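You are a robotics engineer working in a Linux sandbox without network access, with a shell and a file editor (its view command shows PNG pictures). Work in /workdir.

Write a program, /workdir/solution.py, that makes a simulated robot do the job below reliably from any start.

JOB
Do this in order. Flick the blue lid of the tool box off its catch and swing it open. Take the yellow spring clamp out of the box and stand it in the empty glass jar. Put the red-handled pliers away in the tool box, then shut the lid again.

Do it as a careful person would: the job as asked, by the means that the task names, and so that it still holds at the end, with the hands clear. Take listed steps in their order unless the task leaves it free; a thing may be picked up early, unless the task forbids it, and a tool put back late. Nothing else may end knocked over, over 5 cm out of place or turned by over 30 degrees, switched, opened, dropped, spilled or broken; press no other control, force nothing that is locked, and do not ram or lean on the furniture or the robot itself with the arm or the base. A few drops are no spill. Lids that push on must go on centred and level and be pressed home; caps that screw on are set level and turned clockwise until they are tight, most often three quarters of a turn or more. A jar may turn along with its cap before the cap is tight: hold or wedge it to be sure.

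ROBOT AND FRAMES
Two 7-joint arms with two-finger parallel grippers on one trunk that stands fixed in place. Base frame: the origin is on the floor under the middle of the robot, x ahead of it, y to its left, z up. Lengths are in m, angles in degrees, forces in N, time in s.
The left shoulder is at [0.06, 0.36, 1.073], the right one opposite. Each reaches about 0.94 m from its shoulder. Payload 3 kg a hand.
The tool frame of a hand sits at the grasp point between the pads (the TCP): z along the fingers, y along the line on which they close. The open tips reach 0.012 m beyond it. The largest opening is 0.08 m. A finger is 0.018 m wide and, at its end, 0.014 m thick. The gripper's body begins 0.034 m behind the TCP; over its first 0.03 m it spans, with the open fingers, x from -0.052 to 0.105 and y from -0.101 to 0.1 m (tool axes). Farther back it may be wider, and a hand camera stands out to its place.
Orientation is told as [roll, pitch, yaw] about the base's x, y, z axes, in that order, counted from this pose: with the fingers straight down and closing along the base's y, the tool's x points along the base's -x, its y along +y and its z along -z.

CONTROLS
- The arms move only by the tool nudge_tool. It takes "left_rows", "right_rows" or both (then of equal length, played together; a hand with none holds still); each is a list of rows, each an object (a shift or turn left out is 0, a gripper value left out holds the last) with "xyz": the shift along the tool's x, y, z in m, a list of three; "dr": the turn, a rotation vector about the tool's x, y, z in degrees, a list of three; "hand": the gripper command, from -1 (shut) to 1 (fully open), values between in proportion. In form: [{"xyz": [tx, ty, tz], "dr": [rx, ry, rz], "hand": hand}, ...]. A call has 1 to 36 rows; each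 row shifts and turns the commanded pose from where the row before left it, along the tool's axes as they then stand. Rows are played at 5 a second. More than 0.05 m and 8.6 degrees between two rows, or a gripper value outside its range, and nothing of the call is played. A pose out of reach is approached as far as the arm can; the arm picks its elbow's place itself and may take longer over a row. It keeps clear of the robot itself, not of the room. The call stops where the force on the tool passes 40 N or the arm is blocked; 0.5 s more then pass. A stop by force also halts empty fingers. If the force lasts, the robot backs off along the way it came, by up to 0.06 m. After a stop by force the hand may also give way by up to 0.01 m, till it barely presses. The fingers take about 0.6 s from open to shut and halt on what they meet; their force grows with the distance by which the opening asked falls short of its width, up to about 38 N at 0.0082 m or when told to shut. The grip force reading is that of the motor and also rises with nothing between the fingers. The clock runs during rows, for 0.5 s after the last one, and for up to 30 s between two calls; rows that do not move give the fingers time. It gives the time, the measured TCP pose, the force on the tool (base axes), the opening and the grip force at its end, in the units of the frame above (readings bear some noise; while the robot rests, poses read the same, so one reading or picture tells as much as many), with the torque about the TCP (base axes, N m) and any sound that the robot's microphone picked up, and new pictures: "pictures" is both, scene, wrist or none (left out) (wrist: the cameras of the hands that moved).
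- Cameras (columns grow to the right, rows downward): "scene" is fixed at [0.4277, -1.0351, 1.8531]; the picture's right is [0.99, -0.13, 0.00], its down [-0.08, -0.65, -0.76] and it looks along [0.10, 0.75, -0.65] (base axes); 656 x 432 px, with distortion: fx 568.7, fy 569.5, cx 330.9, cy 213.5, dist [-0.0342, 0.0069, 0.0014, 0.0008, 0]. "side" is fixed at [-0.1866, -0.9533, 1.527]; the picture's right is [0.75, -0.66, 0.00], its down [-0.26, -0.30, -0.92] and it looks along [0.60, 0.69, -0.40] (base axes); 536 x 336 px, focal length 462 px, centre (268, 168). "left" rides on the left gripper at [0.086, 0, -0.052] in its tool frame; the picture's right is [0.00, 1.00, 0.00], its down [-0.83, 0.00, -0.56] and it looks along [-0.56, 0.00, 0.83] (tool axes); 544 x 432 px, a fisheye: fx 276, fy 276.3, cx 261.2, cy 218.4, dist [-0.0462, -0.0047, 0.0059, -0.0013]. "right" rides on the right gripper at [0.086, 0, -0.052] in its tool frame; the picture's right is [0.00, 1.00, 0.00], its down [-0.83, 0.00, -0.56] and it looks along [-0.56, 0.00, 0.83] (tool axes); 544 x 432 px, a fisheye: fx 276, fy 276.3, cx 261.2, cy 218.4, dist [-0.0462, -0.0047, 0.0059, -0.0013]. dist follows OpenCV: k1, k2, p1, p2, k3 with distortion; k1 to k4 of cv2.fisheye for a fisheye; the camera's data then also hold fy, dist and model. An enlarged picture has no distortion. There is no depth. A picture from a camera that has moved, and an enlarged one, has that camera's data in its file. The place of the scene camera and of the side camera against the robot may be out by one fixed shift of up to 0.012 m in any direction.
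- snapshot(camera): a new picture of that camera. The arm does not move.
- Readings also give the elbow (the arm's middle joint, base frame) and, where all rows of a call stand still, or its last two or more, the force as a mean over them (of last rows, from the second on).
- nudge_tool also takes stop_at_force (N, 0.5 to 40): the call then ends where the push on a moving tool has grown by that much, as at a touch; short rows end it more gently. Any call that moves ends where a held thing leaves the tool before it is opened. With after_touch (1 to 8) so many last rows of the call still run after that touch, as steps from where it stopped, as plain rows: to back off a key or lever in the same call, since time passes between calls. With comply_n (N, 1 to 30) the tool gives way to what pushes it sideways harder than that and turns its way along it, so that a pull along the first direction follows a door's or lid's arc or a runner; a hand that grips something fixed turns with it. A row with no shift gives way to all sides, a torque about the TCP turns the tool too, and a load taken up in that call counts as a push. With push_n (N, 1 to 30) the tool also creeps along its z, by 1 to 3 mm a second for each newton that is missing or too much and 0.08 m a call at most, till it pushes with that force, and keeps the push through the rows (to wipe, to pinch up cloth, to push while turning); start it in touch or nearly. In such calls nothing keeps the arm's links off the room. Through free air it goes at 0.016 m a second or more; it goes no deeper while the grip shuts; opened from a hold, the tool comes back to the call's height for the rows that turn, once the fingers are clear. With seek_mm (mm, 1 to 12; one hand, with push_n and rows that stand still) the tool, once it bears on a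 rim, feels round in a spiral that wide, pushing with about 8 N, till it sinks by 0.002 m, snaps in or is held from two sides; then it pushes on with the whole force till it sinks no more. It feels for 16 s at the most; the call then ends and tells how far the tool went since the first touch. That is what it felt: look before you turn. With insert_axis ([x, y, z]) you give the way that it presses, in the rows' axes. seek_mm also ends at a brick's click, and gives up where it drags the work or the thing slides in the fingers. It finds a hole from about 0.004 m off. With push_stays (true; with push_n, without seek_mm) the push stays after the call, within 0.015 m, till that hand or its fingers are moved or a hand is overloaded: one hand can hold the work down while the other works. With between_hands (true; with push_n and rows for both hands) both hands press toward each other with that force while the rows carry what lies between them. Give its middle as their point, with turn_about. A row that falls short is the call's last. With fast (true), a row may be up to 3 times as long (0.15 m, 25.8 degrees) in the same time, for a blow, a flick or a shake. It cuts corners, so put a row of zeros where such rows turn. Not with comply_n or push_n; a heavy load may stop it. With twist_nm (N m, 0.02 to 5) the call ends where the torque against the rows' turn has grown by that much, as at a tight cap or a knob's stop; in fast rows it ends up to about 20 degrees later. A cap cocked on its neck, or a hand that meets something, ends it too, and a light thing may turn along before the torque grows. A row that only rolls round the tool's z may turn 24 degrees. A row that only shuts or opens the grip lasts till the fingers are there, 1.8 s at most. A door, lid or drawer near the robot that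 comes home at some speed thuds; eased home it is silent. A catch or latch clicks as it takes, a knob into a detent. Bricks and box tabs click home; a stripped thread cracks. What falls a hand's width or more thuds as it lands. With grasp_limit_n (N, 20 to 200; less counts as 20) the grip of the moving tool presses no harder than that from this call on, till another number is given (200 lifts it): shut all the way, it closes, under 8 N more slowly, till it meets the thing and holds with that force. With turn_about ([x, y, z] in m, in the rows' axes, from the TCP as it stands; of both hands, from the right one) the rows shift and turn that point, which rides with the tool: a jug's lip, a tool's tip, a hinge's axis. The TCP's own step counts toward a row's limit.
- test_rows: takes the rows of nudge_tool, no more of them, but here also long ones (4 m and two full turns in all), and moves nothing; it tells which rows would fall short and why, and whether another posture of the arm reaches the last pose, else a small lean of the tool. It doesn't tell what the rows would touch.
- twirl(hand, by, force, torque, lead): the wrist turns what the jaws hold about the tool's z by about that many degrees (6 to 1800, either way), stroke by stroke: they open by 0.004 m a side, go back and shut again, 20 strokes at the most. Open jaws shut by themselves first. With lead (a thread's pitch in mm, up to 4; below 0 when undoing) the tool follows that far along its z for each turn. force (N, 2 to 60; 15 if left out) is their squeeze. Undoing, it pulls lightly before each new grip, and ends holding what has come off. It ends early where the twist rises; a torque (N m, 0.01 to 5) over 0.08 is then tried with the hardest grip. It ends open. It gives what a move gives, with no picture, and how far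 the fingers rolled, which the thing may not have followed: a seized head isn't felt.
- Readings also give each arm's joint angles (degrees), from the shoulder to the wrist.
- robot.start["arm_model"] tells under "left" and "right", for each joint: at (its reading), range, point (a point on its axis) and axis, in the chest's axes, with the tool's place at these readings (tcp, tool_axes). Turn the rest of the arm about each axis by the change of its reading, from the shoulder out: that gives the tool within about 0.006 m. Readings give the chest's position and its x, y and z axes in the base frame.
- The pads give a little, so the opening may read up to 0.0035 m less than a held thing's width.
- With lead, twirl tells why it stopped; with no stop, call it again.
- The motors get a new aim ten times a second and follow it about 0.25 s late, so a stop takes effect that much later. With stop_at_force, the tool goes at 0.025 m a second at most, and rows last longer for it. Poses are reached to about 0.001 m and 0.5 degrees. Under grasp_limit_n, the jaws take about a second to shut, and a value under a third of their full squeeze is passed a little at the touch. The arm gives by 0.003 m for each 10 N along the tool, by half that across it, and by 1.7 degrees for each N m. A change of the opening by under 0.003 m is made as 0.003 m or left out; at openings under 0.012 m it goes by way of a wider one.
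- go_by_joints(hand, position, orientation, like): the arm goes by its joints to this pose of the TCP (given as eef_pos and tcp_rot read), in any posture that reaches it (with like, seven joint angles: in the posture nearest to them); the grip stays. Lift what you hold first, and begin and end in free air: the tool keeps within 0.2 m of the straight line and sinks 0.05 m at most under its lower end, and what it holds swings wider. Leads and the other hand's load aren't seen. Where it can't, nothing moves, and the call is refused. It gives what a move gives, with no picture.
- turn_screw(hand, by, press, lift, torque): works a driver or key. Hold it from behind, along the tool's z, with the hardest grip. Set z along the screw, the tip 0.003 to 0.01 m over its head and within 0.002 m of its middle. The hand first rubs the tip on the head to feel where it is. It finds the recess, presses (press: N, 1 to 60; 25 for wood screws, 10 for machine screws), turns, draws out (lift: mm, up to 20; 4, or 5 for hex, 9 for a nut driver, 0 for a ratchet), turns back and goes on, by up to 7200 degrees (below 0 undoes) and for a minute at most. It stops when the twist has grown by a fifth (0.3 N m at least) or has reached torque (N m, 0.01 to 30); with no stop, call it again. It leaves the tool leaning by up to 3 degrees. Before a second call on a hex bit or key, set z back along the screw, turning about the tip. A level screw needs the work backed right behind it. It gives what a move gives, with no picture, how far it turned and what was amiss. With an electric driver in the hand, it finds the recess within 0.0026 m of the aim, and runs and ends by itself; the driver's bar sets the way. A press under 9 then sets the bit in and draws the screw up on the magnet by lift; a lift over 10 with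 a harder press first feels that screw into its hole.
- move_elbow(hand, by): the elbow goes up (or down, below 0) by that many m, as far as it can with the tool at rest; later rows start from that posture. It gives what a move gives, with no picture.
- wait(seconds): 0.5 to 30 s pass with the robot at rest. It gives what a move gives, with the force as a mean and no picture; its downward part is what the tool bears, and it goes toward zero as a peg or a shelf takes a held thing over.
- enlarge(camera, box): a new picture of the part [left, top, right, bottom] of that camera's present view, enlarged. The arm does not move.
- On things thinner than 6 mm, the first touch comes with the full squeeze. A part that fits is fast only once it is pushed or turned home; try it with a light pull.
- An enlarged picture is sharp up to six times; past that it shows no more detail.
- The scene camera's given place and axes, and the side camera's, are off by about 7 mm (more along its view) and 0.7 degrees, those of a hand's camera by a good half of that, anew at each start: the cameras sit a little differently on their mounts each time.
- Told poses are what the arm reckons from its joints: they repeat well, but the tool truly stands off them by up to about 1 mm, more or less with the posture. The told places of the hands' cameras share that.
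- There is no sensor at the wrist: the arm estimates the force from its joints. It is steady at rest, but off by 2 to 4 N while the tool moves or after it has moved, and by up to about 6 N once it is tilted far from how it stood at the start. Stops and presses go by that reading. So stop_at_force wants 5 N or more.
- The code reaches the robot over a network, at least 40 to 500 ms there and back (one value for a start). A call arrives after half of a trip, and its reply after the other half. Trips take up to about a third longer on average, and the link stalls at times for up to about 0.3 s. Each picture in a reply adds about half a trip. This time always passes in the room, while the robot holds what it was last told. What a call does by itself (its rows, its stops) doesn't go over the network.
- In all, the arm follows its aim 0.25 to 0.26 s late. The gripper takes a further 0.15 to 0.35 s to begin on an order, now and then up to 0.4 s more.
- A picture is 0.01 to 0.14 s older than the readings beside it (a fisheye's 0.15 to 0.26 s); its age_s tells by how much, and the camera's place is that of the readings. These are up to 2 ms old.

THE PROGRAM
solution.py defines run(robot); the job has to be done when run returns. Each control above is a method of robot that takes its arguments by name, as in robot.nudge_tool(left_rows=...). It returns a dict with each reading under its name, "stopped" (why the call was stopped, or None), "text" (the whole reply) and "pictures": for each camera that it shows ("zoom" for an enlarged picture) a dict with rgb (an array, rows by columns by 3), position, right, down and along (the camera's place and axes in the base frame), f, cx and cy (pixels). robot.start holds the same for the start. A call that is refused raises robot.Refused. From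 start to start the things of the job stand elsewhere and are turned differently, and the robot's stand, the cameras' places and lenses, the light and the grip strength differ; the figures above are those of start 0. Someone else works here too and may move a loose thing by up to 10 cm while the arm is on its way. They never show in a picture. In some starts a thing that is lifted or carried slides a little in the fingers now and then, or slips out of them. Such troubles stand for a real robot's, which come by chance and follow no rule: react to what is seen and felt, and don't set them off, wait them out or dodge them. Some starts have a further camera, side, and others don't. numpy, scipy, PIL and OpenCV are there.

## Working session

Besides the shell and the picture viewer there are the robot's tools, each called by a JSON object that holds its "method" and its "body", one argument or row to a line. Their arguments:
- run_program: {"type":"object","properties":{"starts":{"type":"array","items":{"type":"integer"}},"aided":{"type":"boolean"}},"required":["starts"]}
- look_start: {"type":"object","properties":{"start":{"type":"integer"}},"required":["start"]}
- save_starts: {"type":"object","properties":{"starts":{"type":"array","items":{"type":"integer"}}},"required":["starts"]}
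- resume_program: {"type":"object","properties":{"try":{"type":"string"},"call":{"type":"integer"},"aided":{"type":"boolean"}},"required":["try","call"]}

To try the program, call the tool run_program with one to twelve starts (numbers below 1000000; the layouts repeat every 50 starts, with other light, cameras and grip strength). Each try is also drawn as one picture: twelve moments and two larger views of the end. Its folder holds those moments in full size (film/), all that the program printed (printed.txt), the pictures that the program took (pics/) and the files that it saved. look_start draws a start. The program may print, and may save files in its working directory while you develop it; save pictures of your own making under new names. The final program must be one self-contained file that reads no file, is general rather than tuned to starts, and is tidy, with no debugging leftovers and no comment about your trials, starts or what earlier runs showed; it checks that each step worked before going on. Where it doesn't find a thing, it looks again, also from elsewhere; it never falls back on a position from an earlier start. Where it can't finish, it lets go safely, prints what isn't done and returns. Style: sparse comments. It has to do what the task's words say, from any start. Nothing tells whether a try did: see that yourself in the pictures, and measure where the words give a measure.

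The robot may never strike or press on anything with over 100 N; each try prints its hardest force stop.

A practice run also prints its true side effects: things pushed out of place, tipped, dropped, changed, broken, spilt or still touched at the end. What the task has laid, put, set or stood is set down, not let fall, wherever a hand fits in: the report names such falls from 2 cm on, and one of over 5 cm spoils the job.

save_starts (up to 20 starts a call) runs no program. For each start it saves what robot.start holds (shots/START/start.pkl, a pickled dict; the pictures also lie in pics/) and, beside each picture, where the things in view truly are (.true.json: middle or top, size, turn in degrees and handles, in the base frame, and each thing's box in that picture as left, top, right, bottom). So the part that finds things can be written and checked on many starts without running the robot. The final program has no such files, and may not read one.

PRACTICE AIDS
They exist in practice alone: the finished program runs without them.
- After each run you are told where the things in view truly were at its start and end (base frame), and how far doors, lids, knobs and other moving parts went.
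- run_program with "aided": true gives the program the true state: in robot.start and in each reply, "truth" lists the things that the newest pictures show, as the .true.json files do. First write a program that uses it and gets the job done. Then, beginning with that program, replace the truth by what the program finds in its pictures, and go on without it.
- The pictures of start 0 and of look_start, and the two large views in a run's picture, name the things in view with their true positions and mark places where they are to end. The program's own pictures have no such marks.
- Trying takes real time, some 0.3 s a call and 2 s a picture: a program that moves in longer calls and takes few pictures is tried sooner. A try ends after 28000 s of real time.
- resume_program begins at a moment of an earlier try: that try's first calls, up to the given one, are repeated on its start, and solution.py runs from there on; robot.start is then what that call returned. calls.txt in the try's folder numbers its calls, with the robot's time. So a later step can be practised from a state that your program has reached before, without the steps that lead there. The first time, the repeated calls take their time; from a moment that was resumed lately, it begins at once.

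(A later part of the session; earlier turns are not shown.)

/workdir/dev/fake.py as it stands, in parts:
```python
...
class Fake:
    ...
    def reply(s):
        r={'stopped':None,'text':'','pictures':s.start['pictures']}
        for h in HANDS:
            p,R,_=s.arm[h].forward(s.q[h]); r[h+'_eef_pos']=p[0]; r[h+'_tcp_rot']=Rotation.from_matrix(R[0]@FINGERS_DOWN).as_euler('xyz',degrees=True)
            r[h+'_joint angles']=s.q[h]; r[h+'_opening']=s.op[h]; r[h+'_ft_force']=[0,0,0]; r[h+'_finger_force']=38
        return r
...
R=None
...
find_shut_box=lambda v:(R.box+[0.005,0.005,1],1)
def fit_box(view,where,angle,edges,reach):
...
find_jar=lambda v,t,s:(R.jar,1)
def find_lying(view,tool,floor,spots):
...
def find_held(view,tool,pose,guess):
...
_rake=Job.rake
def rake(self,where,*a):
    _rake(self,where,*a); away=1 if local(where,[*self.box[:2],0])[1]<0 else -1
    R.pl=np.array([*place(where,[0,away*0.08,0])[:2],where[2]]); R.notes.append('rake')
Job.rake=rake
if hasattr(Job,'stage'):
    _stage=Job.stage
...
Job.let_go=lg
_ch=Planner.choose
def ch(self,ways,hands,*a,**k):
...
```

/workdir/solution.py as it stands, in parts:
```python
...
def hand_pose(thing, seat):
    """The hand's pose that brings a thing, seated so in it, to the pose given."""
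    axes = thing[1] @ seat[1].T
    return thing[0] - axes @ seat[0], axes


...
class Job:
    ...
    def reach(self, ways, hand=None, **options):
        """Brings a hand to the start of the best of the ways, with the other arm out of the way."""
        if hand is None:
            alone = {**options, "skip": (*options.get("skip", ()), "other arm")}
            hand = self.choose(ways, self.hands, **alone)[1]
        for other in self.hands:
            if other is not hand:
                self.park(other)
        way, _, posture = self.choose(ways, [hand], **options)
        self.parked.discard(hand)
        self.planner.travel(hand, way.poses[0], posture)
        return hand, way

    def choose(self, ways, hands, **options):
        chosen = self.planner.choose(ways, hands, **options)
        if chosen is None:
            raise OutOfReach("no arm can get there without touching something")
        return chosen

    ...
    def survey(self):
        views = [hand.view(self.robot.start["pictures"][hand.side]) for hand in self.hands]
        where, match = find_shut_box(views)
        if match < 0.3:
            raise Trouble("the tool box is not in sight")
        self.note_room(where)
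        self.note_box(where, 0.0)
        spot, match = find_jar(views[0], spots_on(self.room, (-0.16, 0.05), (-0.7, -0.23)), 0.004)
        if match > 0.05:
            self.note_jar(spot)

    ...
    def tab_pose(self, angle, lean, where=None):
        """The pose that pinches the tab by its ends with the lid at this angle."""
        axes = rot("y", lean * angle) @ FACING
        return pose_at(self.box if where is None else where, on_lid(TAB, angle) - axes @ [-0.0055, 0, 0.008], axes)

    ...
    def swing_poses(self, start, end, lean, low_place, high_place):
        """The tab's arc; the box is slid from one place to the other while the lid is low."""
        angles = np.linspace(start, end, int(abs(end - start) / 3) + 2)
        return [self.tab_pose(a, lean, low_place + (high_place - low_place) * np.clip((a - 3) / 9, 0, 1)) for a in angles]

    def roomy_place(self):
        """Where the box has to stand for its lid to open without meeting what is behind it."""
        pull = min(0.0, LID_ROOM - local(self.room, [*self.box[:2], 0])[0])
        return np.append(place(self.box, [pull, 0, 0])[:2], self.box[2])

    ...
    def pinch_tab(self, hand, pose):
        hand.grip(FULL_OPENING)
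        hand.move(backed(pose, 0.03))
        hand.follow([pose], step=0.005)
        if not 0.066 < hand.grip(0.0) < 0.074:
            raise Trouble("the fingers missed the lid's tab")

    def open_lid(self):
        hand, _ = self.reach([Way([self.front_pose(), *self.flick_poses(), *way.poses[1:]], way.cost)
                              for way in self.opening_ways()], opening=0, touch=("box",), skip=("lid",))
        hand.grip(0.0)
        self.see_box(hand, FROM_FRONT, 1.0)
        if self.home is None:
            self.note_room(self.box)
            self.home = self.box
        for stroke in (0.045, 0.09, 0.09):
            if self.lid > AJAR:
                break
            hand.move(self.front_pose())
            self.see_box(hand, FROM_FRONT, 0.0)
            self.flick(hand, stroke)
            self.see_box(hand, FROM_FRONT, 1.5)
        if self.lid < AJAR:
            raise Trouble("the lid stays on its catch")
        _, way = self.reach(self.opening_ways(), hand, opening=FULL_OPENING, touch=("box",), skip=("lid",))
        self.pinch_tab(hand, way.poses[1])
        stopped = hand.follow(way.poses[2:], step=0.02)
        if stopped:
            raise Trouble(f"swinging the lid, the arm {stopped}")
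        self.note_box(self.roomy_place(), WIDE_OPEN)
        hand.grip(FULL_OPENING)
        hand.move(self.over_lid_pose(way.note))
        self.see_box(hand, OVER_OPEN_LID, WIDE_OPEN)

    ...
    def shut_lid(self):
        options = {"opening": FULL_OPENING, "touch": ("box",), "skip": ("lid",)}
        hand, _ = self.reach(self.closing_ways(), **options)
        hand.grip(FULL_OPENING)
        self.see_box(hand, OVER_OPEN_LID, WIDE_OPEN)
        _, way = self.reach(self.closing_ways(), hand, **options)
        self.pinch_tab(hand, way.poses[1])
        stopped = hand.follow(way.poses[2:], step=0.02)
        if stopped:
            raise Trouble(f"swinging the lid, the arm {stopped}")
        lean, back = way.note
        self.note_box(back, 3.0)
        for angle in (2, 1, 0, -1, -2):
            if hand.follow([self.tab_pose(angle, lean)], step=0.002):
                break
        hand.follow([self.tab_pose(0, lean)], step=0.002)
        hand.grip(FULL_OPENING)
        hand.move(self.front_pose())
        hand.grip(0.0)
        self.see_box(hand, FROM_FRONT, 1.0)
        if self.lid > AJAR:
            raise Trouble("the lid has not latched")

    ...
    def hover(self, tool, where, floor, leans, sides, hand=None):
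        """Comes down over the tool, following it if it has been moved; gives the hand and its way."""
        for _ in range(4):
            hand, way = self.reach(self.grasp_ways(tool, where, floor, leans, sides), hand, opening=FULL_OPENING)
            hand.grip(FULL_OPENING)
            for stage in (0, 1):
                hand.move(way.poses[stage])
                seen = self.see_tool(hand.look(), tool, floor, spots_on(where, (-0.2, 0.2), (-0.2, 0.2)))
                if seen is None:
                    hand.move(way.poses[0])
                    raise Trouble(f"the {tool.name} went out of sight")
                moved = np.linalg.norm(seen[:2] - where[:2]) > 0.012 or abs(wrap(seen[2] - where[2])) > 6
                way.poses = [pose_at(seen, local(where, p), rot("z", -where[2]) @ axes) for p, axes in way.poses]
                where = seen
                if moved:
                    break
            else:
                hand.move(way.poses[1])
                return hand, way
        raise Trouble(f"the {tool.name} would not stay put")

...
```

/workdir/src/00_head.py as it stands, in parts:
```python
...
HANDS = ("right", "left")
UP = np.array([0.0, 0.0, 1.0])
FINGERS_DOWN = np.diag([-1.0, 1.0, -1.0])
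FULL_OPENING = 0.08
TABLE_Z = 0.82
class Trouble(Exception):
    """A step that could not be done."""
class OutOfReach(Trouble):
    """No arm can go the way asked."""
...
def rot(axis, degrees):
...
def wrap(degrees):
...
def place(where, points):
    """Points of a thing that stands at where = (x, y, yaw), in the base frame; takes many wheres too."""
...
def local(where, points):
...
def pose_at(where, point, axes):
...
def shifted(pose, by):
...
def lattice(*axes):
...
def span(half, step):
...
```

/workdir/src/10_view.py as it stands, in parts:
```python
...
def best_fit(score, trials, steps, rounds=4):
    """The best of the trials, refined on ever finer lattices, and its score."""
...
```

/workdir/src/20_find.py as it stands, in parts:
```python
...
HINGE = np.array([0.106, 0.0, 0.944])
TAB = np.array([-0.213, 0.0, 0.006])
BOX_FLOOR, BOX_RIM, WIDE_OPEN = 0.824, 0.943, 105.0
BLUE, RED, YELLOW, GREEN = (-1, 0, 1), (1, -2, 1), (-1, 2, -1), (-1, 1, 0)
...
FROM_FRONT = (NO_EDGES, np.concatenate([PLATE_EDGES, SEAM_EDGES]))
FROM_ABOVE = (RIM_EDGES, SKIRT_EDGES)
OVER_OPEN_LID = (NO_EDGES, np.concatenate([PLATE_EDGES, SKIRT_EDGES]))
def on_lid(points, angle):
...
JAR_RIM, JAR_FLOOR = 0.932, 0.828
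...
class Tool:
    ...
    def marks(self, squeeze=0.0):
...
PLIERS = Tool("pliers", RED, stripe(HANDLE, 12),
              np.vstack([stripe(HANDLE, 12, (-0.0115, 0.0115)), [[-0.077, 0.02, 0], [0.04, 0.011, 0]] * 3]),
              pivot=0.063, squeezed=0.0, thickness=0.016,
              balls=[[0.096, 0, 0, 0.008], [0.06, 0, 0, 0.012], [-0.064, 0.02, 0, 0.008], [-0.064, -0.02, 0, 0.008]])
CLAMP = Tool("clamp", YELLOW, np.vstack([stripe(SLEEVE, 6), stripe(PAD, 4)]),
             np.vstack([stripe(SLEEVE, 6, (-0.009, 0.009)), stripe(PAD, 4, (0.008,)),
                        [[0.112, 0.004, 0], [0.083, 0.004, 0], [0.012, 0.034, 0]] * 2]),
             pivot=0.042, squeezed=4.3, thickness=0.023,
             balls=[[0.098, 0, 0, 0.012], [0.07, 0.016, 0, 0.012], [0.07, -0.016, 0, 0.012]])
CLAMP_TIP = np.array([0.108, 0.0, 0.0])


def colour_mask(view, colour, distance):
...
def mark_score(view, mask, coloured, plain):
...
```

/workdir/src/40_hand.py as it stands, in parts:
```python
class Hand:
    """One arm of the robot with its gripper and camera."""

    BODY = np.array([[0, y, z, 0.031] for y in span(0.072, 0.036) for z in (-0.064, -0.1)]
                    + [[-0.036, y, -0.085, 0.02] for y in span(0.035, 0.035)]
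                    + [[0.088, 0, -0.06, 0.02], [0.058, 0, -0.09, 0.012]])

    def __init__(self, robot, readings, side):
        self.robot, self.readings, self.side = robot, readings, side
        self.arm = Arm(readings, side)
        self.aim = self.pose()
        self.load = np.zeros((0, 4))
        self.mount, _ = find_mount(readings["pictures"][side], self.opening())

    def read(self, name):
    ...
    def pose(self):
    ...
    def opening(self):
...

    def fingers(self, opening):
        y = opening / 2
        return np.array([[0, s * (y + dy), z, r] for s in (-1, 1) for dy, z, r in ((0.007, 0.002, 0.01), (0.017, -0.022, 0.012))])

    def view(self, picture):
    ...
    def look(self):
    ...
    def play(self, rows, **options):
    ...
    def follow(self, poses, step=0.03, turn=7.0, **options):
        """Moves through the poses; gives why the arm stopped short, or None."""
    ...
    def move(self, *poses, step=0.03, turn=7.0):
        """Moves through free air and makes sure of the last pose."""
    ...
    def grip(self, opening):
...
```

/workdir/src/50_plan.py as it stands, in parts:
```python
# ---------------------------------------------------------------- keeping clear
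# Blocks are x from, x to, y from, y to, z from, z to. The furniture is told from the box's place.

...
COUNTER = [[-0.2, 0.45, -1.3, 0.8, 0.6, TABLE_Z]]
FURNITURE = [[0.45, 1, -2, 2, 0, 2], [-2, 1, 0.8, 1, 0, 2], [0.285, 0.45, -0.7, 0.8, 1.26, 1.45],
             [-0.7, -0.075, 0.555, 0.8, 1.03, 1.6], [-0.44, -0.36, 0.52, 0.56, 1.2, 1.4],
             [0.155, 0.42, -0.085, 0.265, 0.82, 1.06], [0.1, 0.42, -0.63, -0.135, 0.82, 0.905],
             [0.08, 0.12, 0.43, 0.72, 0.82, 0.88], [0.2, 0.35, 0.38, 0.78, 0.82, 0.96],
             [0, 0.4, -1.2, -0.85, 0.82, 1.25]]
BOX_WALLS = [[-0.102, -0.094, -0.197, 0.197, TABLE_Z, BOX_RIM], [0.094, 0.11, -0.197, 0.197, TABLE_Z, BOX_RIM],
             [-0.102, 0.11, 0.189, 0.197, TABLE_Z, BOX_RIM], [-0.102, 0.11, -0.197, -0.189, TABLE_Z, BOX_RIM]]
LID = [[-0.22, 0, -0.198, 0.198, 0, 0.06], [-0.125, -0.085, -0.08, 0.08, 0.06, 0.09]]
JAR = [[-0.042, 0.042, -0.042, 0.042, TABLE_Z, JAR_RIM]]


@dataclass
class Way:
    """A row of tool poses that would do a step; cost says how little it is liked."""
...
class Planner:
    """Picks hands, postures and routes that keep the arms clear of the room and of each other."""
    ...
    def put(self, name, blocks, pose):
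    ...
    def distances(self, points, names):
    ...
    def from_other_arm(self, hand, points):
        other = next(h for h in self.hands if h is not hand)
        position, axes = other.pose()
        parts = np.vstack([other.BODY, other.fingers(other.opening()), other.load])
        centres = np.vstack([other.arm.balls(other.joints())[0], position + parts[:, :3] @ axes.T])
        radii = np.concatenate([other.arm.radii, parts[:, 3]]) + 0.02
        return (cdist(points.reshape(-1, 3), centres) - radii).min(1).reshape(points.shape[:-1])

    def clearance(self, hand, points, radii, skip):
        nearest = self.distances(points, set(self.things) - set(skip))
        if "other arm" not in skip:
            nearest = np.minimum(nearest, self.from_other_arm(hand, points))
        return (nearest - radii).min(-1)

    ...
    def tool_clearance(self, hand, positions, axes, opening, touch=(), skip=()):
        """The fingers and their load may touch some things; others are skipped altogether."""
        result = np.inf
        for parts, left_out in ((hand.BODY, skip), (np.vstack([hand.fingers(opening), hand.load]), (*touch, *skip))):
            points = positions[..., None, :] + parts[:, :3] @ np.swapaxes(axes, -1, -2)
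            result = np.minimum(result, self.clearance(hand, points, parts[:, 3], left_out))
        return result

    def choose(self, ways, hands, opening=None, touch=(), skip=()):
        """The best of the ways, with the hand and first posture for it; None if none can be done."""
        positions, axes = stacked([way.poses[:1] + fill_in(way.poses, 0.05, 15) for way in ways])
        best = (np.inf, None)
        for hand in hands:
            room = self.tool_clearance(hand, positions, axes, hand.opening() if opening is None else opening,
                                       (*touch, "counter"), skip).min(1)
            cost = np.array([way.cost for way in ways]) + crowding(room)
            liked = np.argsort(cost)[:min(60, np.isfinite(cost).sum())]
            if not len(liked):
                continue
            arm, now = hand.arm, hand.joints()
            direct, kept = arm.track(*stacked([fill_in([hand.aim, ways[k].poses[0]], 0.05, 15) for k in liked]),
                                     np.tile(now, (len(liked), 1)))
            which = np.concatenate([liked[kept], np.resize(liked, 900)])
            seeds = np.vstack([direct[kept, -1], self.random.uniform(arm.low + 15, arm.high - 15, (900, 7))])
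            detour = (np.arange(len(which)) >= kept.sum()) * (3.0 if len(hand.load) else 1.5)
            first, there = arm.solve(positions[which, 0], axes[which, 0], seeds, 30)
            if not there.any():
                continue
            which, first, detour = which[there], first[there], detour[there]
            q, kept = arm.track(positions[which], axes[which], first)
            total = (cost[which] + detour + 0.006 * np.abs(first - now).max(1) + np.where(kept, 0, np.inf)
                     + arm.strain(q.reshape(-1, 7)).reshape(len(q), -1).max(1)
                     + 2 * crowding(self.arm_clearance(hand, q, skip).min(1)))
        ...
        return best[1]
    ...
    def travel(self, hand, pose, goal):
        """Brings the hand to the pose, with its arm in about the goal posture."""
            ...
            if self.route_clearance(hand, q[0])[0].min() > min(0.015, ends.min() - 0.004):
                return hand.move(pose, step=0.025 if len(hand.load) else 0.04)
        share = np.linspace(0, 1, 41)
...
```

View /workdir/pics/m.png

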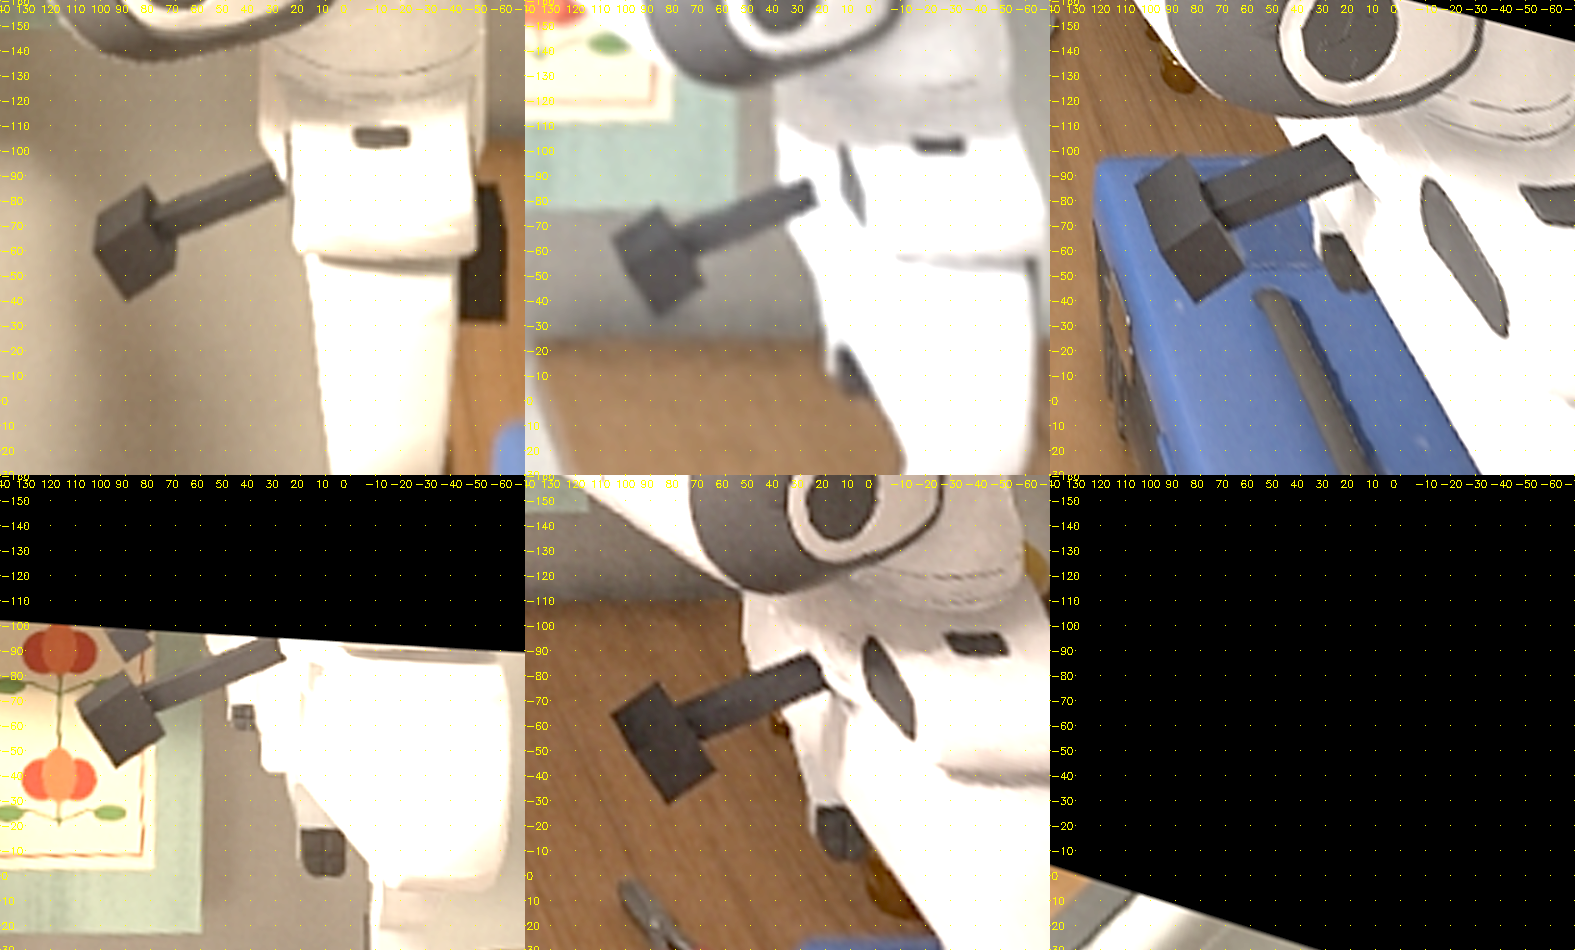

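```bash
cd /workdir && python - <<'E'
s=open('src/40_hand.py').read()
s=s.replace("[[-0.036, y, -0.085, 0.02] for y in span(0.035, 0.035)]","[[-0.034, y, -0.075, 0.02] for y in span(0.035, 0.035)]").replace("[[0.088, 0, -0.06, 0.02], [0.058, 0, -0.09, 0.012]]","[[0.093, 0, -0.062, 0.018], [0.058, 0, -0.08, 0.012]]")
s=s.replace('''        self.load = np.zeros((0, 4))
''','''        self.held = self.seat = None
        self.parked = False
''')
s=s.replace('''    def fingers(self, opening):
        y = opening / 2
        return np.array([[0, s * (y + dy), z, r] for s in (-1, 1) for dy, z, r in ((0.007, 0.002, 0.01), (0.017, -0.022, 0.012))])
''','''    def grips_something(self):
        return self.opening() > 0.012 and self.read("finger_force") > 3

    def fingers(self, opening):
        """Balls that cover the fingers and what they hold."""
        balls = [[0, side * (opening / 2 + y), z, radius] for side in (-1, 1)
                 for y, z, radius in ((0.007, 0.002, 0.01), (0.017, -0.022, 0.012))]
        if self.held:
            balls += [[*(self.seat[0] + self.seat[1] @ ball[:3]), ball[3]] for ball in self.held.balls]
        return np.array(balls)
''')
open('src/40_hand.py','w').write(s)
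s=open('src/50_plan.py').read()
s=s.replace("np.vstack([other.BODY, other.fingers(other.opening()), other.load])","np.vstack([other.BODY, other.fingers(other.opening())])")
s=s.replace("(np.vstack([hand.fingers(opening), hand.load]), (*touch, *skip))","(hand.fingers(opening), (*touch, *skip))")
s=s.replace("(3.0 if len(hand.load) else 1.5)","(3.0 if hand.held else 1.5) + hand.parked").replace("0.025 if len(hand.load) else 0.04","0.025 if hand.held else 0.04")
open('src/50_plan.py','w').write(s)
s=open('src/20_find.py').read()
s=s.rstrip()+'''


def standing_match(view, jar):
    """How well the picture shows the clamp standing jaws down in the jar."""
    mask = colour_mask(view, YELLOW, np.linalg.norm([*jar, JAR_RIM] - view.position))
    coloured, plain = ((points - CLAMP_TIP) @ STANDING.T for points in CLAMP.marks(2.0))

    def score(trials):
        turn = np.swapaxes(Rotation.from_euler("ZY", trials[:, :2], degrees=True).as_matrix(), 1, 2)
        neck = np.array([*jar, JAR_RIM])
        drop = np.outer(trials[:, 2] - JAR_RIM, UP)[:, None]
        return mark_score(view, mask, neck + (coloured + drop) @ turn, neck + (plain + drop) @ turn)

    best, match = best_fit(score, lattice(span(90, 10), span(16, 4), 0.842 + span(0.016, 0.004)), [10, 4, 0.004], 2)
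    return match


'''
s=s.replace('''CLAMP_TIP = np.array([0.108, 0.0, 0.0])
''','''CLAMP_TIP = np.array([0.108, 0.0, 0.0])
STANDING = np.array([[0.0, 0.0, -1.0], [0.0, -1.0, 0.0], [-1.0, 0.0, 0.0]])
''')
open('src/20_find.py','w').write(s)
E
cat > src/60_job.py <<'E'
# ---------------------------------------------------------------- the job

FACING = np.array([[0.0, 0.0, 1.0], [0.0, -1.0, 0.0], [1.0, 0.0, 0.0]])
FLIPPED = np.diag([1.0, -1.0, -1.0])
AJAR = 1.2
LID_ROOM = -0.014
LID_LEANS = (0.15, 0.3, 0.45, 0.6)
AT_LID = {"touch": ("box",), "skip": ("lid",)}


def backed(pose, distance):
    return shifted(pose, -distance * pose[1][:, 2])


def hand_pose(thing, seat):
    """The hand's pose that brings a thing, seated so in it, to the pose given."""
    axes = thing[1] @ seat[1].T
    return thing[0] - axes @ seat[0], axes


def spots_on(where, xs, ys):
    return place(where, lattice(np.arange(*xs, 0.004), np.arange(*ys, 0.004), [0]))[:, :2]


class Job:
    def __init__(self, robot):
        self.robot = robot
        readings = dict(robot.start)
        self.hands = [Hand(robot, readings, side) for side in HANDS]
        self.planner = Planner(self.hands)
        self.room = self.box = self.home = self.jar = self.pliers = None
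        self.lid = 0.0

    # -- moving about

    def choose(self, ways, hands, **options):
        chosen = self.planner.choose(ways, hands, **options)
        if chosen is None:
            raise OutOfReach("no arm can get there without touching something")
        return chosen

    def best_hand(self, ways, skip=(), **options):
        return self.choose(ways, self.hands, skip=(*skip, "other arm"), **options)[1]

    def reach(self, ways, hand=None, **options):
        """Brings a hand to the start of the best of the ways, with the other arm out of the way."""
        hand = hand or self.best_hand(ways, **options)
        for other in self.hands:
            if other is not hand:
                self.park(other)
        way, _, posture = self.choose(ways, [hand], **options)
        hand.parked = False
        self.planner.travel(hand, way.poses[0], posture)
        return hand, way

    def park(self, hand):
        if hand.parked:
            return
        side = 1 if hand.side == "left" else -1
        ways = [Way([(spot, rot("z", yaw) @ FINGERS_DOWN)], -8 * np.linalg.norm(spot[:2] - self.box[:2]))
                for spot in lattice([0.3, 0.36, 0.42], side * np.array([0.2, 0.3, 0.4]), [1.17, 1.27])
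                for yaw in (-45, 0, 45)]
        way, _, posture = self.choose(ways, [hand])
        self.planner.travel(hand, way.poses[0], posture)
        hand.parked = True

    # -- looking

    def note_room(self, where):
        self.room = np.array(where)
        for name, blocks in (("counter", COUNTER), ("furniture", FURNITURE)):
            self.planner.put(name, blocks, pose_at(where, np.zeros(3), np.eye(3)))

    def note_box(self, where, lid):
        self.box, self.lid = np.array(where), lid
        self.planner.put("box", BOX_WALLS, pose_at(where, np.zeros(3), np.eye(3)))
        self.planner.put("lid", LID, pose_at(where, HINGE, rot("y", lid)))

    def note_jar(self, spot, blocks=JAR):
        self.jar = spot
        self.planner.put("jar", blocks, pose_at([*spot, self.room[2]], np.zeros(3), np.eye(3)))

    def free_spots(self, near=None):
        """Where a loose thing may stand on the counter."""
        spots = spots_on(self.room, (-0.19, 0.1), (-0.72, 0.76))
        spots = spots[(np.abs(local(self.box, np.pad(spots, ((0, 0), (0, 1))))[:, :2]) > [0.11, 0.205]).any(1)]
        return spots if near is None else spots[np.linalg.norm(spots - near[:2], axis=1) < 0.2]

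    def see_box(self, hand, edges, lid):
        view = hand.look()
        for reach in (0.028, 0.11):
            where, angle, agree = fit_box(view, self.box, lid, edges, reach)
            if agree > 0.5:
                self.note_box(where, angle)
                return view
        raise Trouble("the tool box does not look as it should")

    def see_jar(self, view, near=None):
        spots = self.free_spots(near)
        spots = spots[self.planner.distances(np.pad(spots, ((0, 0), (0, 1)), constant_values=0.85), ("box", "furniture")) > 0.038]
        spot, match = find_jar(view, spots, 0.004)
        return spot if match > 0.05 else None

    def see_tool(self, view, tool, floor, near=None):
        spots = spots_on(self.box, (-0.09, 0.09), (-0.19, 0.19)) if floor == BOX_FLOOR else self.free_spots(near)
        where, match = find_lying(view, tool, floor, spots)
        return where if match > 0.55 else None

    def see_held(self, hand):
        seat, match = find_held(hand.look(), hand.held, hand.pose(), hand.seat)
        if match < 0.35 or not hand.grips_something():
            raise Trouble(f"the {hand.held.name} slipped in the fingers")
        hand.seat = seat

    def search_counter(self, name, see, stations):
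        """Looks down on the counter from one station after another."""
        for y in stations:
            ways = [Way([pose_at(self.room, [x, y, 1.14], rot("z", yaw) @ rot("y", -lean) @ FINGERS_DOWN)],
                        abs(yaw) / 60 + lean / 30) for x in (-0.12, -0.06) for yaw in span(90, 45) for lean in (0, 20, 40)]
            try:
                hand, _ = self.reach(ways, next((h for h in self.hands if h.held), None))
            except OutOfReach:
                continue
            found = see(hand.look())
            if found is not None:
                return found
        raise Trouble(f"the {name} cannot be found")

    def look_into_box(self, hand=None):
        ways = [Way([pose_at(self.box, [-0.005, 0, z], rot("y", -lean) @ FINGERS_DOWN)], lean / 20 + 10 * abs(z - 1.06))
                for z in (1.04, 1.06, 1.09) for lean in (0, 15)]
        hand, _ = self.reach(ways, hand)
        return self.see_box(hand, FROM_ABOVE, WIDE_OPEN)

    def survey(self):
        views = [hand.view(self.robot.start["pictures"][hand.side]) for hand in self.hands]
        where, match = find_shut_box(views)
        if match < 0.3:
            raise Trouble("the tool box is not in sight")
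        self.note_room(where)
        self.note_box(where, 0.0)
        right, left = views
        spot = self.see_jar(right)
        if spot is not None:
            self.note_jar(spot)
        self.pliers = self.see_tool(left, PLIERS, TABLE_Z)

    # -- the lid

    def tab_pose(self, angle, lean, where=None):
        """The pose that pinches the tab by its ends with the lid at this angle."""
        axes = rot("y", lean * angle) @ FACING
        return pose_at(self.box if where is None else where, on_lid(TAB, angle) - axes @ [-0.0055, 0, 0.008], axes)

    def facing(self, x, z):
        return pose_at(self.box, [x, 0, z], FACING)

    def flick_poses(self):
        return [self.facing(-0.135, 0.885), self.facing(-0.114, 0.885), self.facing(-0.112, 0.975)]

    def swing_poses(self, start, end, lean, low_place, high_place):
        """The tab's arc; the box is slid from one place to the other while the lid is low."""
        angles = np.linspace(start, end, int(abs(end - start) / 3) + 2)
        return [self.tab_pose(a, lean, low_place + (high_place - low_place) * np.clip((a - 3) / 9, 0, 1)) for a in angles]

    def roomy_place(self):
        """Where the box has to stand for its lid to open without meeting what is behind it."""
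        pull = min(0.0, LID_ROOM - local(self.room, [*self.box[:2], 0])[0])
        return np.append(place(self.box, [pull, 0, 0])[:2], self.box[2])

    def opening_poses(self, lean):
        return self.swing_poses(max(self.lid, AJAR), 104, lean, self.box, self.roomy_place())

    def over_lid_pose(self, lean):
        return shifted(self.tab_pose(WIDE_OPEN, lean), rot("z", self.box[2]) @ [-0.05, 0, 0.025])

    def face_box(self, hand=None):
        """Looks at the catch from in front, if it can be from a posture that will do for flick and swing."""
        front = self.facing(-0.19, 0.965)
        ways = [Way([front, *self.flick_poses(), *self.opening_poses(lean)], 2 * abs(lean - 0.45)) for lean in LID_LEANS]
        hand, _ = self.reach(ways + [Way([front, *self.flick_poses()], 8.0)], hand, opening=0, **AT_LID)
        if hand.opening() > 0.01:
            hand.grip(0.0)
        self.see_box(hand, FROM_FRONT, 1.0)
        return hand

    def flick(self, hand, stroke):
        before, under, above = self.flick_poses()
        hand.move(before, step=0.02)
        hand.move(under, step=0.005)
        rise = under[1].T @ (above[0] - under[0])
        count = round(np.linalg.norm(rise) / stroke)
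        hand.aim = above
        hand.play([{"xyz": (rise / count).tolist()}] * count, fast=True)
        lowered = shifted(above, -0.05 * UP)
        hand.follow([lowered], step=0.004)
        hand.move(backed(lowered, 0.03), self.facing(-0.19, 0.965))
        self.see_box(hand, FROM_FRONT, 1.0)

    def pinch_tab(self, hand, pose):
        hand.move(backed(pose, 0.025))
        hand.follow([pose], step=0.005)
        if not 0.066 < hand.grip(0.0) < 0.074:
            raise Trouble("the fingers missed the lid's tab")

    def swing(self, hand, poses):
        self.pinch_tab(hand, poses[0])
        stopped = hand.follow(poses[1:], step=0.02)
        if stopped:
            raise Trouble(f"swinging the lid, the arm {stopped}")

    def open_lid(self):
        hand = self.face_box()
        if self.home is None:
            self.note_room(self.box)
            self.home = self.box
        for stroke in (0.045, 0.09, 0.09):
            if self.lid < AJAR:
                self.flick(hand, stroke)
        if self.lid < AJAR:
            raise Trouble("the lid stays on its catch")
        ways = [Way([backed(self.tab_pose(self.lid, lean), 0.04), *self.opening_poses(lean), self.over_lid_pose(lean)],
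                    2 * abs(lean - 0.45), lean) for lean in LID_LEANS]
        hand, way = self.reach(ways, opening=FULL_OPENING, **AT_LID)
        hand.grip(FULL_OPENING)
        self.see_box(hand, FROM_FRONT, self.lid)
        self.swing(hand, self.opening_poses(way.note))
        self.note_box(self.roomy_place(), WIDE_OPEN)
        hand.grip(FULL_OPENING)
        hand.move(self.over_lid_pose(way.note))
        self.see_box(hand, OVER_OPEN_LID, WIDE_OPEN)

    def closing_poses(self, lean):
        back = self.box + np.append(np.clip(self.home[:2] - self.box[:2], -0.03, 0.03), 0)
        return self.swing_poses(self.lid, 3, lean, back, self.box), back

    def shut_lid(self):
        ways = [Way([self.over_lid_pose(lean), *self.closing_poses(lean)[0]], 2 * abs(lean - 0.45), lean) for lean in LID_LEANS]
        hand, way = self.reach(ways, opening=FULL_OPENING, **AT_LID)
        hand.grip(FULL_OPENING)
        self.see_box(hand, OVER_OPEN_LID, WIDE_OPEN)
        lean = way.note
        poses, back = self.closing_poses(lean)
        self.swing(hand, poses)
        self.note_box(back, 3.0)
        for angle in (2, 1, 0, -1, -2):
            if hand.follow([self.tab_pose(angle, lean)], step=0.002):
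                break
        hand.follow([self.tab_pose(0, lean)], step=0.002)
        hand.grip(FULL_OPENING)
        hand.move(backed(self.tab_pose(0, lean), 0.04))
        self.see_box(hand, FROM_FRONT, 1.0)
        if self.lid > AJAR:
            raise Trouble("the lid has not latched")

    # -- taking and leaving things

    def grasp_ways(self, tool, where, floor):
        sides, skews = ((0,), (0,)) if tool is CLAMP else ((0, 180), (0, -12, 12, -25, 25))
        ways = []
        for side, skew, lean, more in itertools.product(sides, skews, (0, 5, -5, 10, -10, 20, -20, 32, -32, 45, -45), (0, 15)):
            flat = rot("z", where[2] + skew)
            axes, raised = (flat @ rot("y", a) @ rot("z", side) @ FLIPPED for a in (lean, lean + np.copysign(more, lean)))
            lowest = 0.012 * np.cos(np.radians(lean)) + 0.009 * abs(np.sin(np.radians(lean)))
            grasp = np.array([*where[:2], floor + max(lowest + 0.002, tool.thickness / 2 + 0.0045)]), axes
            seat = axes.T @ UP * (floor + tool.thickness / 2 - grasp[0][2]), axes.T @ flat
            ways.append(Way([backed((grasp[0], raised), 0.14), shifted(grasp, 0.05 * UP), grasp],
                            (abs(lean) + abs(skew) + more / 3) / 6, seat))
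        return ways

    def hover(self, tool, where, floor, hand):
        """Comes down over the tool, following it if it has been moved; gives the hand and its way."""
        for _ in range(4):
            chosen, way = self.reach(self.grasp_ways(tool, where, floor), hand, opening=FULL_OPENING)
            if chosen.opening() < FULL_OPENING - 0.002:
                chosen.grip(FULL_OPENING)
            for stage in (0, 1):
                chosen.move(way.poses[stage])
                seen = self.see_tool(chosen.look(), tool, floor, where)
                if seen is None:
                    chosen.move(way.poses[0])
                    raise Trouble(f"the {tool.name} went out of sight")
                before, where = where, seen
                if tool is PLIERS:
                    self.pliers = where
                if np.linalg.norm(where[:2] - before[:2]) > 0.008 or abs(wrap(where[2] - before[2])) > 5:
                    chosen.move(way.poses[0])
                    break
                way.poses = [pose_at(where, local(before, p), rot("z", -before[2]) @ axes) for p, axes in way.poses]
            else:
                return chosen, way
        raise Trouble(f"the {tool.name} would not stay put")

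    def take(self, tool, where, floor, hand=None):
        hand, way = self.hover(tool, where, floor, hand)
        top, low, grasp = way.poses
        # The clamp's handles flare: the fingers come down where it is narrower and slide back.
        landing = shifted(grasp, grasp[1] @ way.note[1][:, 0] * (0.007 if tool is CLAMP else 0.0))
        hand.move(shifted(landing, 0.028 * UP), step=0.015)
        if hand.follow([landing], step=0.005, stop_at_force=12):
            hand.move(low, top)
            raise Trouble(f"the fingers landed on the {tool.name}")
        hand.follow([grasp], step=0.003)
        hand.grip(0.068 if tool is CLAMP else 0.0)
        if not hand.grips_something():
            hand.grip(FULL_OPENING)
            hand.move(low, top)
            raise Trouble(f"the fingers missed the {tool.name}")
        hand.held, hand.seat = tool, way.note
        hand.move(low, step=0.01)
        hand.move(top, step=0.02)
        self.see_held(hand)
        return hand

    def lay_down(self, hand, way):
        top, down = way.poses
        hand.move(shifted(down, 0.02 * UP), step=0.015)
        hand.follow([shifted(down, -0.003 * UP)], step=0.004, stop_at_force=8)
        hand.grip(min(hand.opening() + 0.016, FULL_OPENING))
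        hand.held = None
        hand.move(shifted(down, 0.03 * UP), step=0.01)
        hand.move(top)

    def lay_on_counter(self, hand):
        """Lays what the hand holds on a free part of the counter; gives its place."""
        ways = []
        for x, y, yaw in lattice([-0.08, -0.04], [-0.42, -0.36, 0.36, 0.42], np.arange(0, 360, 30)):
            where = np.array([*place(self.room, [x, y, 0])[:2], self.room[2] + yaw])
            others = [self.jar] + [self.pliers] * (hand.held is not PLIERS)
            near = [other for other in others if other is not None and np.linalg.norm(other[:2] - where[:2]) < 0.2]
            down = hand_pose(pose_at(where, (TABLE_Z + hand.held.thickness / 2) * UP, np.eye(3)), hand.seat)
            ways.append(Way([shifted(down, 0.1 * UP), down], 20 * len(near) + 10 * np.linalg.norm(down[0] - hand.aim[0]), where))
        _, way = self.reach(ways, hand)
        self.lay_down(hand, way)
        return way.note

    # -- the clamp

    def over_jar(self, seat, heading, tip_z):
        axes = rot("z", heading) @ STANDING
        return hand_pose((np.array([*self.jar, tip_z]) - axes @ CLAMP_TIP, axes), seat)

    def jar_ways(self, seat):
        ways = []
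        for heading, side in itertools.product(self.room[2] + span(120, 15), (-1, 1)):
            watch = pose_at([*self.jar, heading], [-0.02, 0.075 * side, 1.1], rot("y", -25) @ FINGERS_DOWN)
            down = [self.over_jar(seat, heading, z) for z in (JAR_RIM + 0.02, JAR_FLOOR + 0.005)]
            ways.append(Way([watch, *down, shifted(down[1], rot("z", heading) @ [-0.05, 0, 0])], 0, heading))
        return ways

    def find_jar_again(self):
        self.note_jar(self.search_counter("jar", self.see_jar, (-0.38, -0.52, -0.26, 0.38)))

    def take_clamp(self):
        if self.jar is None:
            self.find_jar_again()
        hand = self.best_hand(self.jar_ways((np.zeros(3), rot("y", -30) @ FLIPPED)), skip=("jar",))
        where = self.see_tool(self.look_into_box(hand), CLAMP, BOX_FLOOR)
        if where is not None:
            self.take(CLAMP, where, BOX_FLOOR, hand)
            self.reach([Way([pose_at(self.box, [-0.02, 0, 1.1], rot("y", -25) @ FINGERS_DOWN)])], hand)
        else:
            where = self.search_counter("clamp", lambda view: self.see_tool(view, CLAMP, TABLE_Z), (-0.36, -0.5, 0.36))
            self.take(CLAMP, where, TABLE_Z, hand)
        return hand

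    def move_clamp(self):
        hand = next((h for h in self.hands if h.held), None) or self.take_clamp()
        for _ in range(5):
            _, way = self.reach(self.jar_ways(hand.seat), hand, skip=("jar",))
            before, spot = self.jar, self.see_jar(hand.look(), self.jar)
            if spot is None:
                self.find_jar_again()
                continue
            self.note_jar(spot)
            if np.linalg.norm(spot - before) < 0.02:
                break
        else:
            raise Trouble("the jar would not stay put")
        heading = way.note
        for _ in range(2):
            hand.move(self.over_jar(hand.seat, heading, JAR_RIM + 0.02), step=0.02, turn=5)
            self.see_held(hand)
        hand.move(self.over_jar(hand.seat, heading, JAR_RIM + 0.015))
        hand.follow([self.over_jar(hand.seat, heading, JAR_RIM - 0.03)], step=0.005, stop_at_force=10)
        self.see_jar(hand.look(), self.jar)
        hand.follow([self.over_jar(hand.seat, heading, JAR_FLOOR)], step=0.005, stop_at_force=12)
        hand.grip(FULL_OPENING)
        hand.held = None
        away = shifted(hand.aim, rot("z", heading) @ [-0.05, 0, 0])
        hand.move(away, step=0.01)
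        self.note_jar(self.jar, JAR + CLAMP_IN_JAR)
        match = standing_match(hand.look(), self.jar)
        hand.move(shifted(away, 0.12 * UP))
        if match < 0.1:
            raise Trouble("the clamp does not stand in the jar")

    # -- the pliers

    def rake(self, where):
        """Draws the pliers aside, from where the hand can't take them toward free room."""
        free = place(self.room, [-0.07, 0.38 * np.sign(local(self.room, [*where[:2], 0])[1]), 0])
        away = np.sign(local(where, free)[1])
        ways = []
        for lean, skew, (x, y) in itertools.product((15, 22, 30), span(20, 10), ((0.032, 0.036), (0.05, 0.033))):
            axes = rot("z", skew) @ rot("x", -away * lean) @ rot("z", 90 * away) @ FLIPPED
            start, end = (pose_at(where, [x, away * side, TABLE_Z + 0.018], axes) for side in (-y, 0.05))
            ways.append(Way([shifted(start, 0.15 * UP), start, end, shifted(end, 0.15 * UP)], abs(skew) / 20))
        hand, way = self.reach(ways, opening=0.04)
        hand.grip(0.04)
        hand.move(shifted(way.poses[1], 0.03 * UP))
        if not hand.follow([way.poses[1]], step=0.005, stop_at_force=10):
            hand.follow([way.poses[2]], step=0.008)
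        hand.move(shifted(hand.aim, 0.15 * UP))

    def take_pliers(self):
        for _ in range(3):
            if self.pliers is None:
                self.pliers = self.search_counter("pliers", lambda view: self.see_tool(view, PLIERS, TABLE_Z),
                                                  (0.36, 0.48, 0.26, 0.0, -0.36))
            try:
                return self.take(PLIERS, self.pliers, TABLE_Z)
            except OutOfReach:
                self.rake(self.pliers)
            finally:
                self.pliers = None
        raise Trouble("the pliers lie where no hand fits")

    def stowing_ways(self, seat):
        """The hand fits the box only when turned well across it."""
        ways = []
        for turn, half, x in itertools.product((-50, -42, -34, 34, 42, 50), (0, 180), span(0.028, 0.004)):
            down = hand_pose(pose_at(self.box, [x, 0, BOX_FLOOR + PLIERS.thickness / 2], rot("z", turn + half)), seat)
            ways.append(Way([shifted(down, 0.19 * UP), down]))
        return ways

    def stow_pliers(self):
        for _ in range(3):
            hand = next((h for h in self.hands if h.held), None) or self.take_pliers()
            try:
                self.reach(self.stowing_ways(hand.seat), hand)
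                self.see_box(hand, FROM_ABOVE, WIDE_OPEN)
                self.see_held(hand)
                _, way = self.reach(self.stowing_ways(hand.seat), hand)
                break
            except OutOfReach:
                self.pliers = self.lay_on_counter(hand)
        else:
            raise Trouble("the pliers cannot be brought into the box")
        self.lay_down(hand, way)
        if self.see_tool(hand.look(), PLIERS, BOX_FLOOR) is None:
            raise Trouble("the pliers are not in the box")


def run(robot):
    job = Job(robot)
    job.survey()
    job.open_lid()
    job.move_clamp()
    job.stow_pliers()
    job.shut_lid()
    for hand in job.hands:
        job.park(hand)
E
python - <<'E'
s=open('/workdir/src/50_plan.py').read()
s=s.replace('''JAR = [[-0.042, 0.042, -0.042, 0.042, TABLE_Z, JAR_RIM]]
''','''JAR = [[-0.042, 0.042, -0.042, 0.042, TABLE_Z, JAR_RIM]]
CLAMP_IN_JAR = [[-0.04, 0.04, -0.04, 0.04, JAR_RIM, 1.0]]
''')
open('/workdir/src/50_plan.py','w').write(s)
s=open('/workdir/dev/fake.py').read()
a=s.index("if hasattr(Job,'stage')"); b=s.index("_ch=Planner.choose")
s=s[:a]+'''_lay=Job.lay_on_counter
def lay(self,hand):
    R.pl=_lay(self,hand); R.notes.append('stage'); return R.pl
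Job.lay_on_counter=lay
standing_match=lambda v,j:1
_hover=Job.hover
def hover(self,tool,*a):
    h,w=_hover(self,tool,*a); R.notes.append(f'({tool.name[0]} lean {np.degrees(np.arccos(-w.poses[2][1][2,2])):.0f} cost {w.cost:.1f})'); return h,w
Job.hover=hover
'''+s[b:]
s=s.replace("    _rake(self,where,*a); away=1 if local(where,[*self.box[:2],0])[1]<0 else -1\n","    _rake(self,where,*a); away=np.sign(local(where,place(self.room,[-0.07,0.38,0]))[1])\n")
open('/workdir/dev/fake.py','w').write(s)
E
cat > dev/fakeall.sh <<'E'
export OMP_NUM_THREADS=1 OPENBLAS_NUM_THREADS=1; cd /workdir
python dev/fake.py $(seq 1 2 49) > /tmp/a.txt 2>&1 &  python dev/fake.py $(seq 0 2 49) > /tmp/b.txt 2>&1; wait; cat /tmp/a.txt /tmp/b.txt | cut -c1-220
E
export OMP_NUM_THREADS=1 OPENBLAS_NUM_THREADS=1; python dev/fake.py 3 22 43 45 28 > /tmp/a.txt 2>&1 & python dev/fake.py 33 18 40 19 26 > /tmp/b.txt 2>&1; wait; cat /tmp/a.txt /tmp/b.txt
```

```text
3 ok calls 74 rows 470 surve:0 l l open_:0 r (c lean 0 cost 0.0) move_:0 l (p lean 20 cost 3.3) stow_:5 r shut_:0 13 s
22 ok calls 72 rows 460 surve:0 l l open_:0 r (c lean 5 cost 0.8) move_:0 l (p lean 0 cost 0.0) stow_:3 r shut_:0 14 s
43 ok calls 87 rows 383 surve:0 l r open_:8 r (c lean 0 cost 0.0) move_:9 r (p lean 32 cost 5.3) stow_:4 r shut_:3 13 s
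45 FAIL stow_pliers no arm can get there without touching something calls 37 rows 256 surve:0 l l open_:0 r (c lean 0 cost 0.0) move_:0 8 s
28 ok calls 90 rows 519 surve:0 l l open_:0 r (c lean 0 cost 0.0) move_:0 l (p lean 45 cost 7.5) stage l (p lean 0 cost 0.0) stow_:5 r shut_:0 14 s
33 ok calls 73 rows 463 surve:0 l l open_:0 r (c lean 0 cost 0.0) move_:0 l (p lean 32 cost 5.3) stow_:4 r shut_:0 12 s
18 ok calls 76 rows 431 surve:0 l l open_:0 r (c lean 0 cost 0.0) move_:0 l (p lean 32 cost 9.5) stow_:4 r shut_:0 17 s
40 ok calls 73 rows 454 surve:0 l l open_:0 r (c lean 0 cost 0.0) move_:0 l (p lean 32 cost 5.3) stow_:4 r shut_:0 14 s
19 ok calls 80 rows 482 surve:0 l l open_:0 r (c lean 0 cost 0.0) move_:0 l rake l l (p lean 0 cost 0.0) stow_:0 l shut_:0 15 s
26 ok calls 75 rows 457 surve:0 l l open_:0 r (c lean 0 cost 0.0) move_:0 l (p lean 10 cost 3.7) stow_:6 r shut_:0 15 s
```

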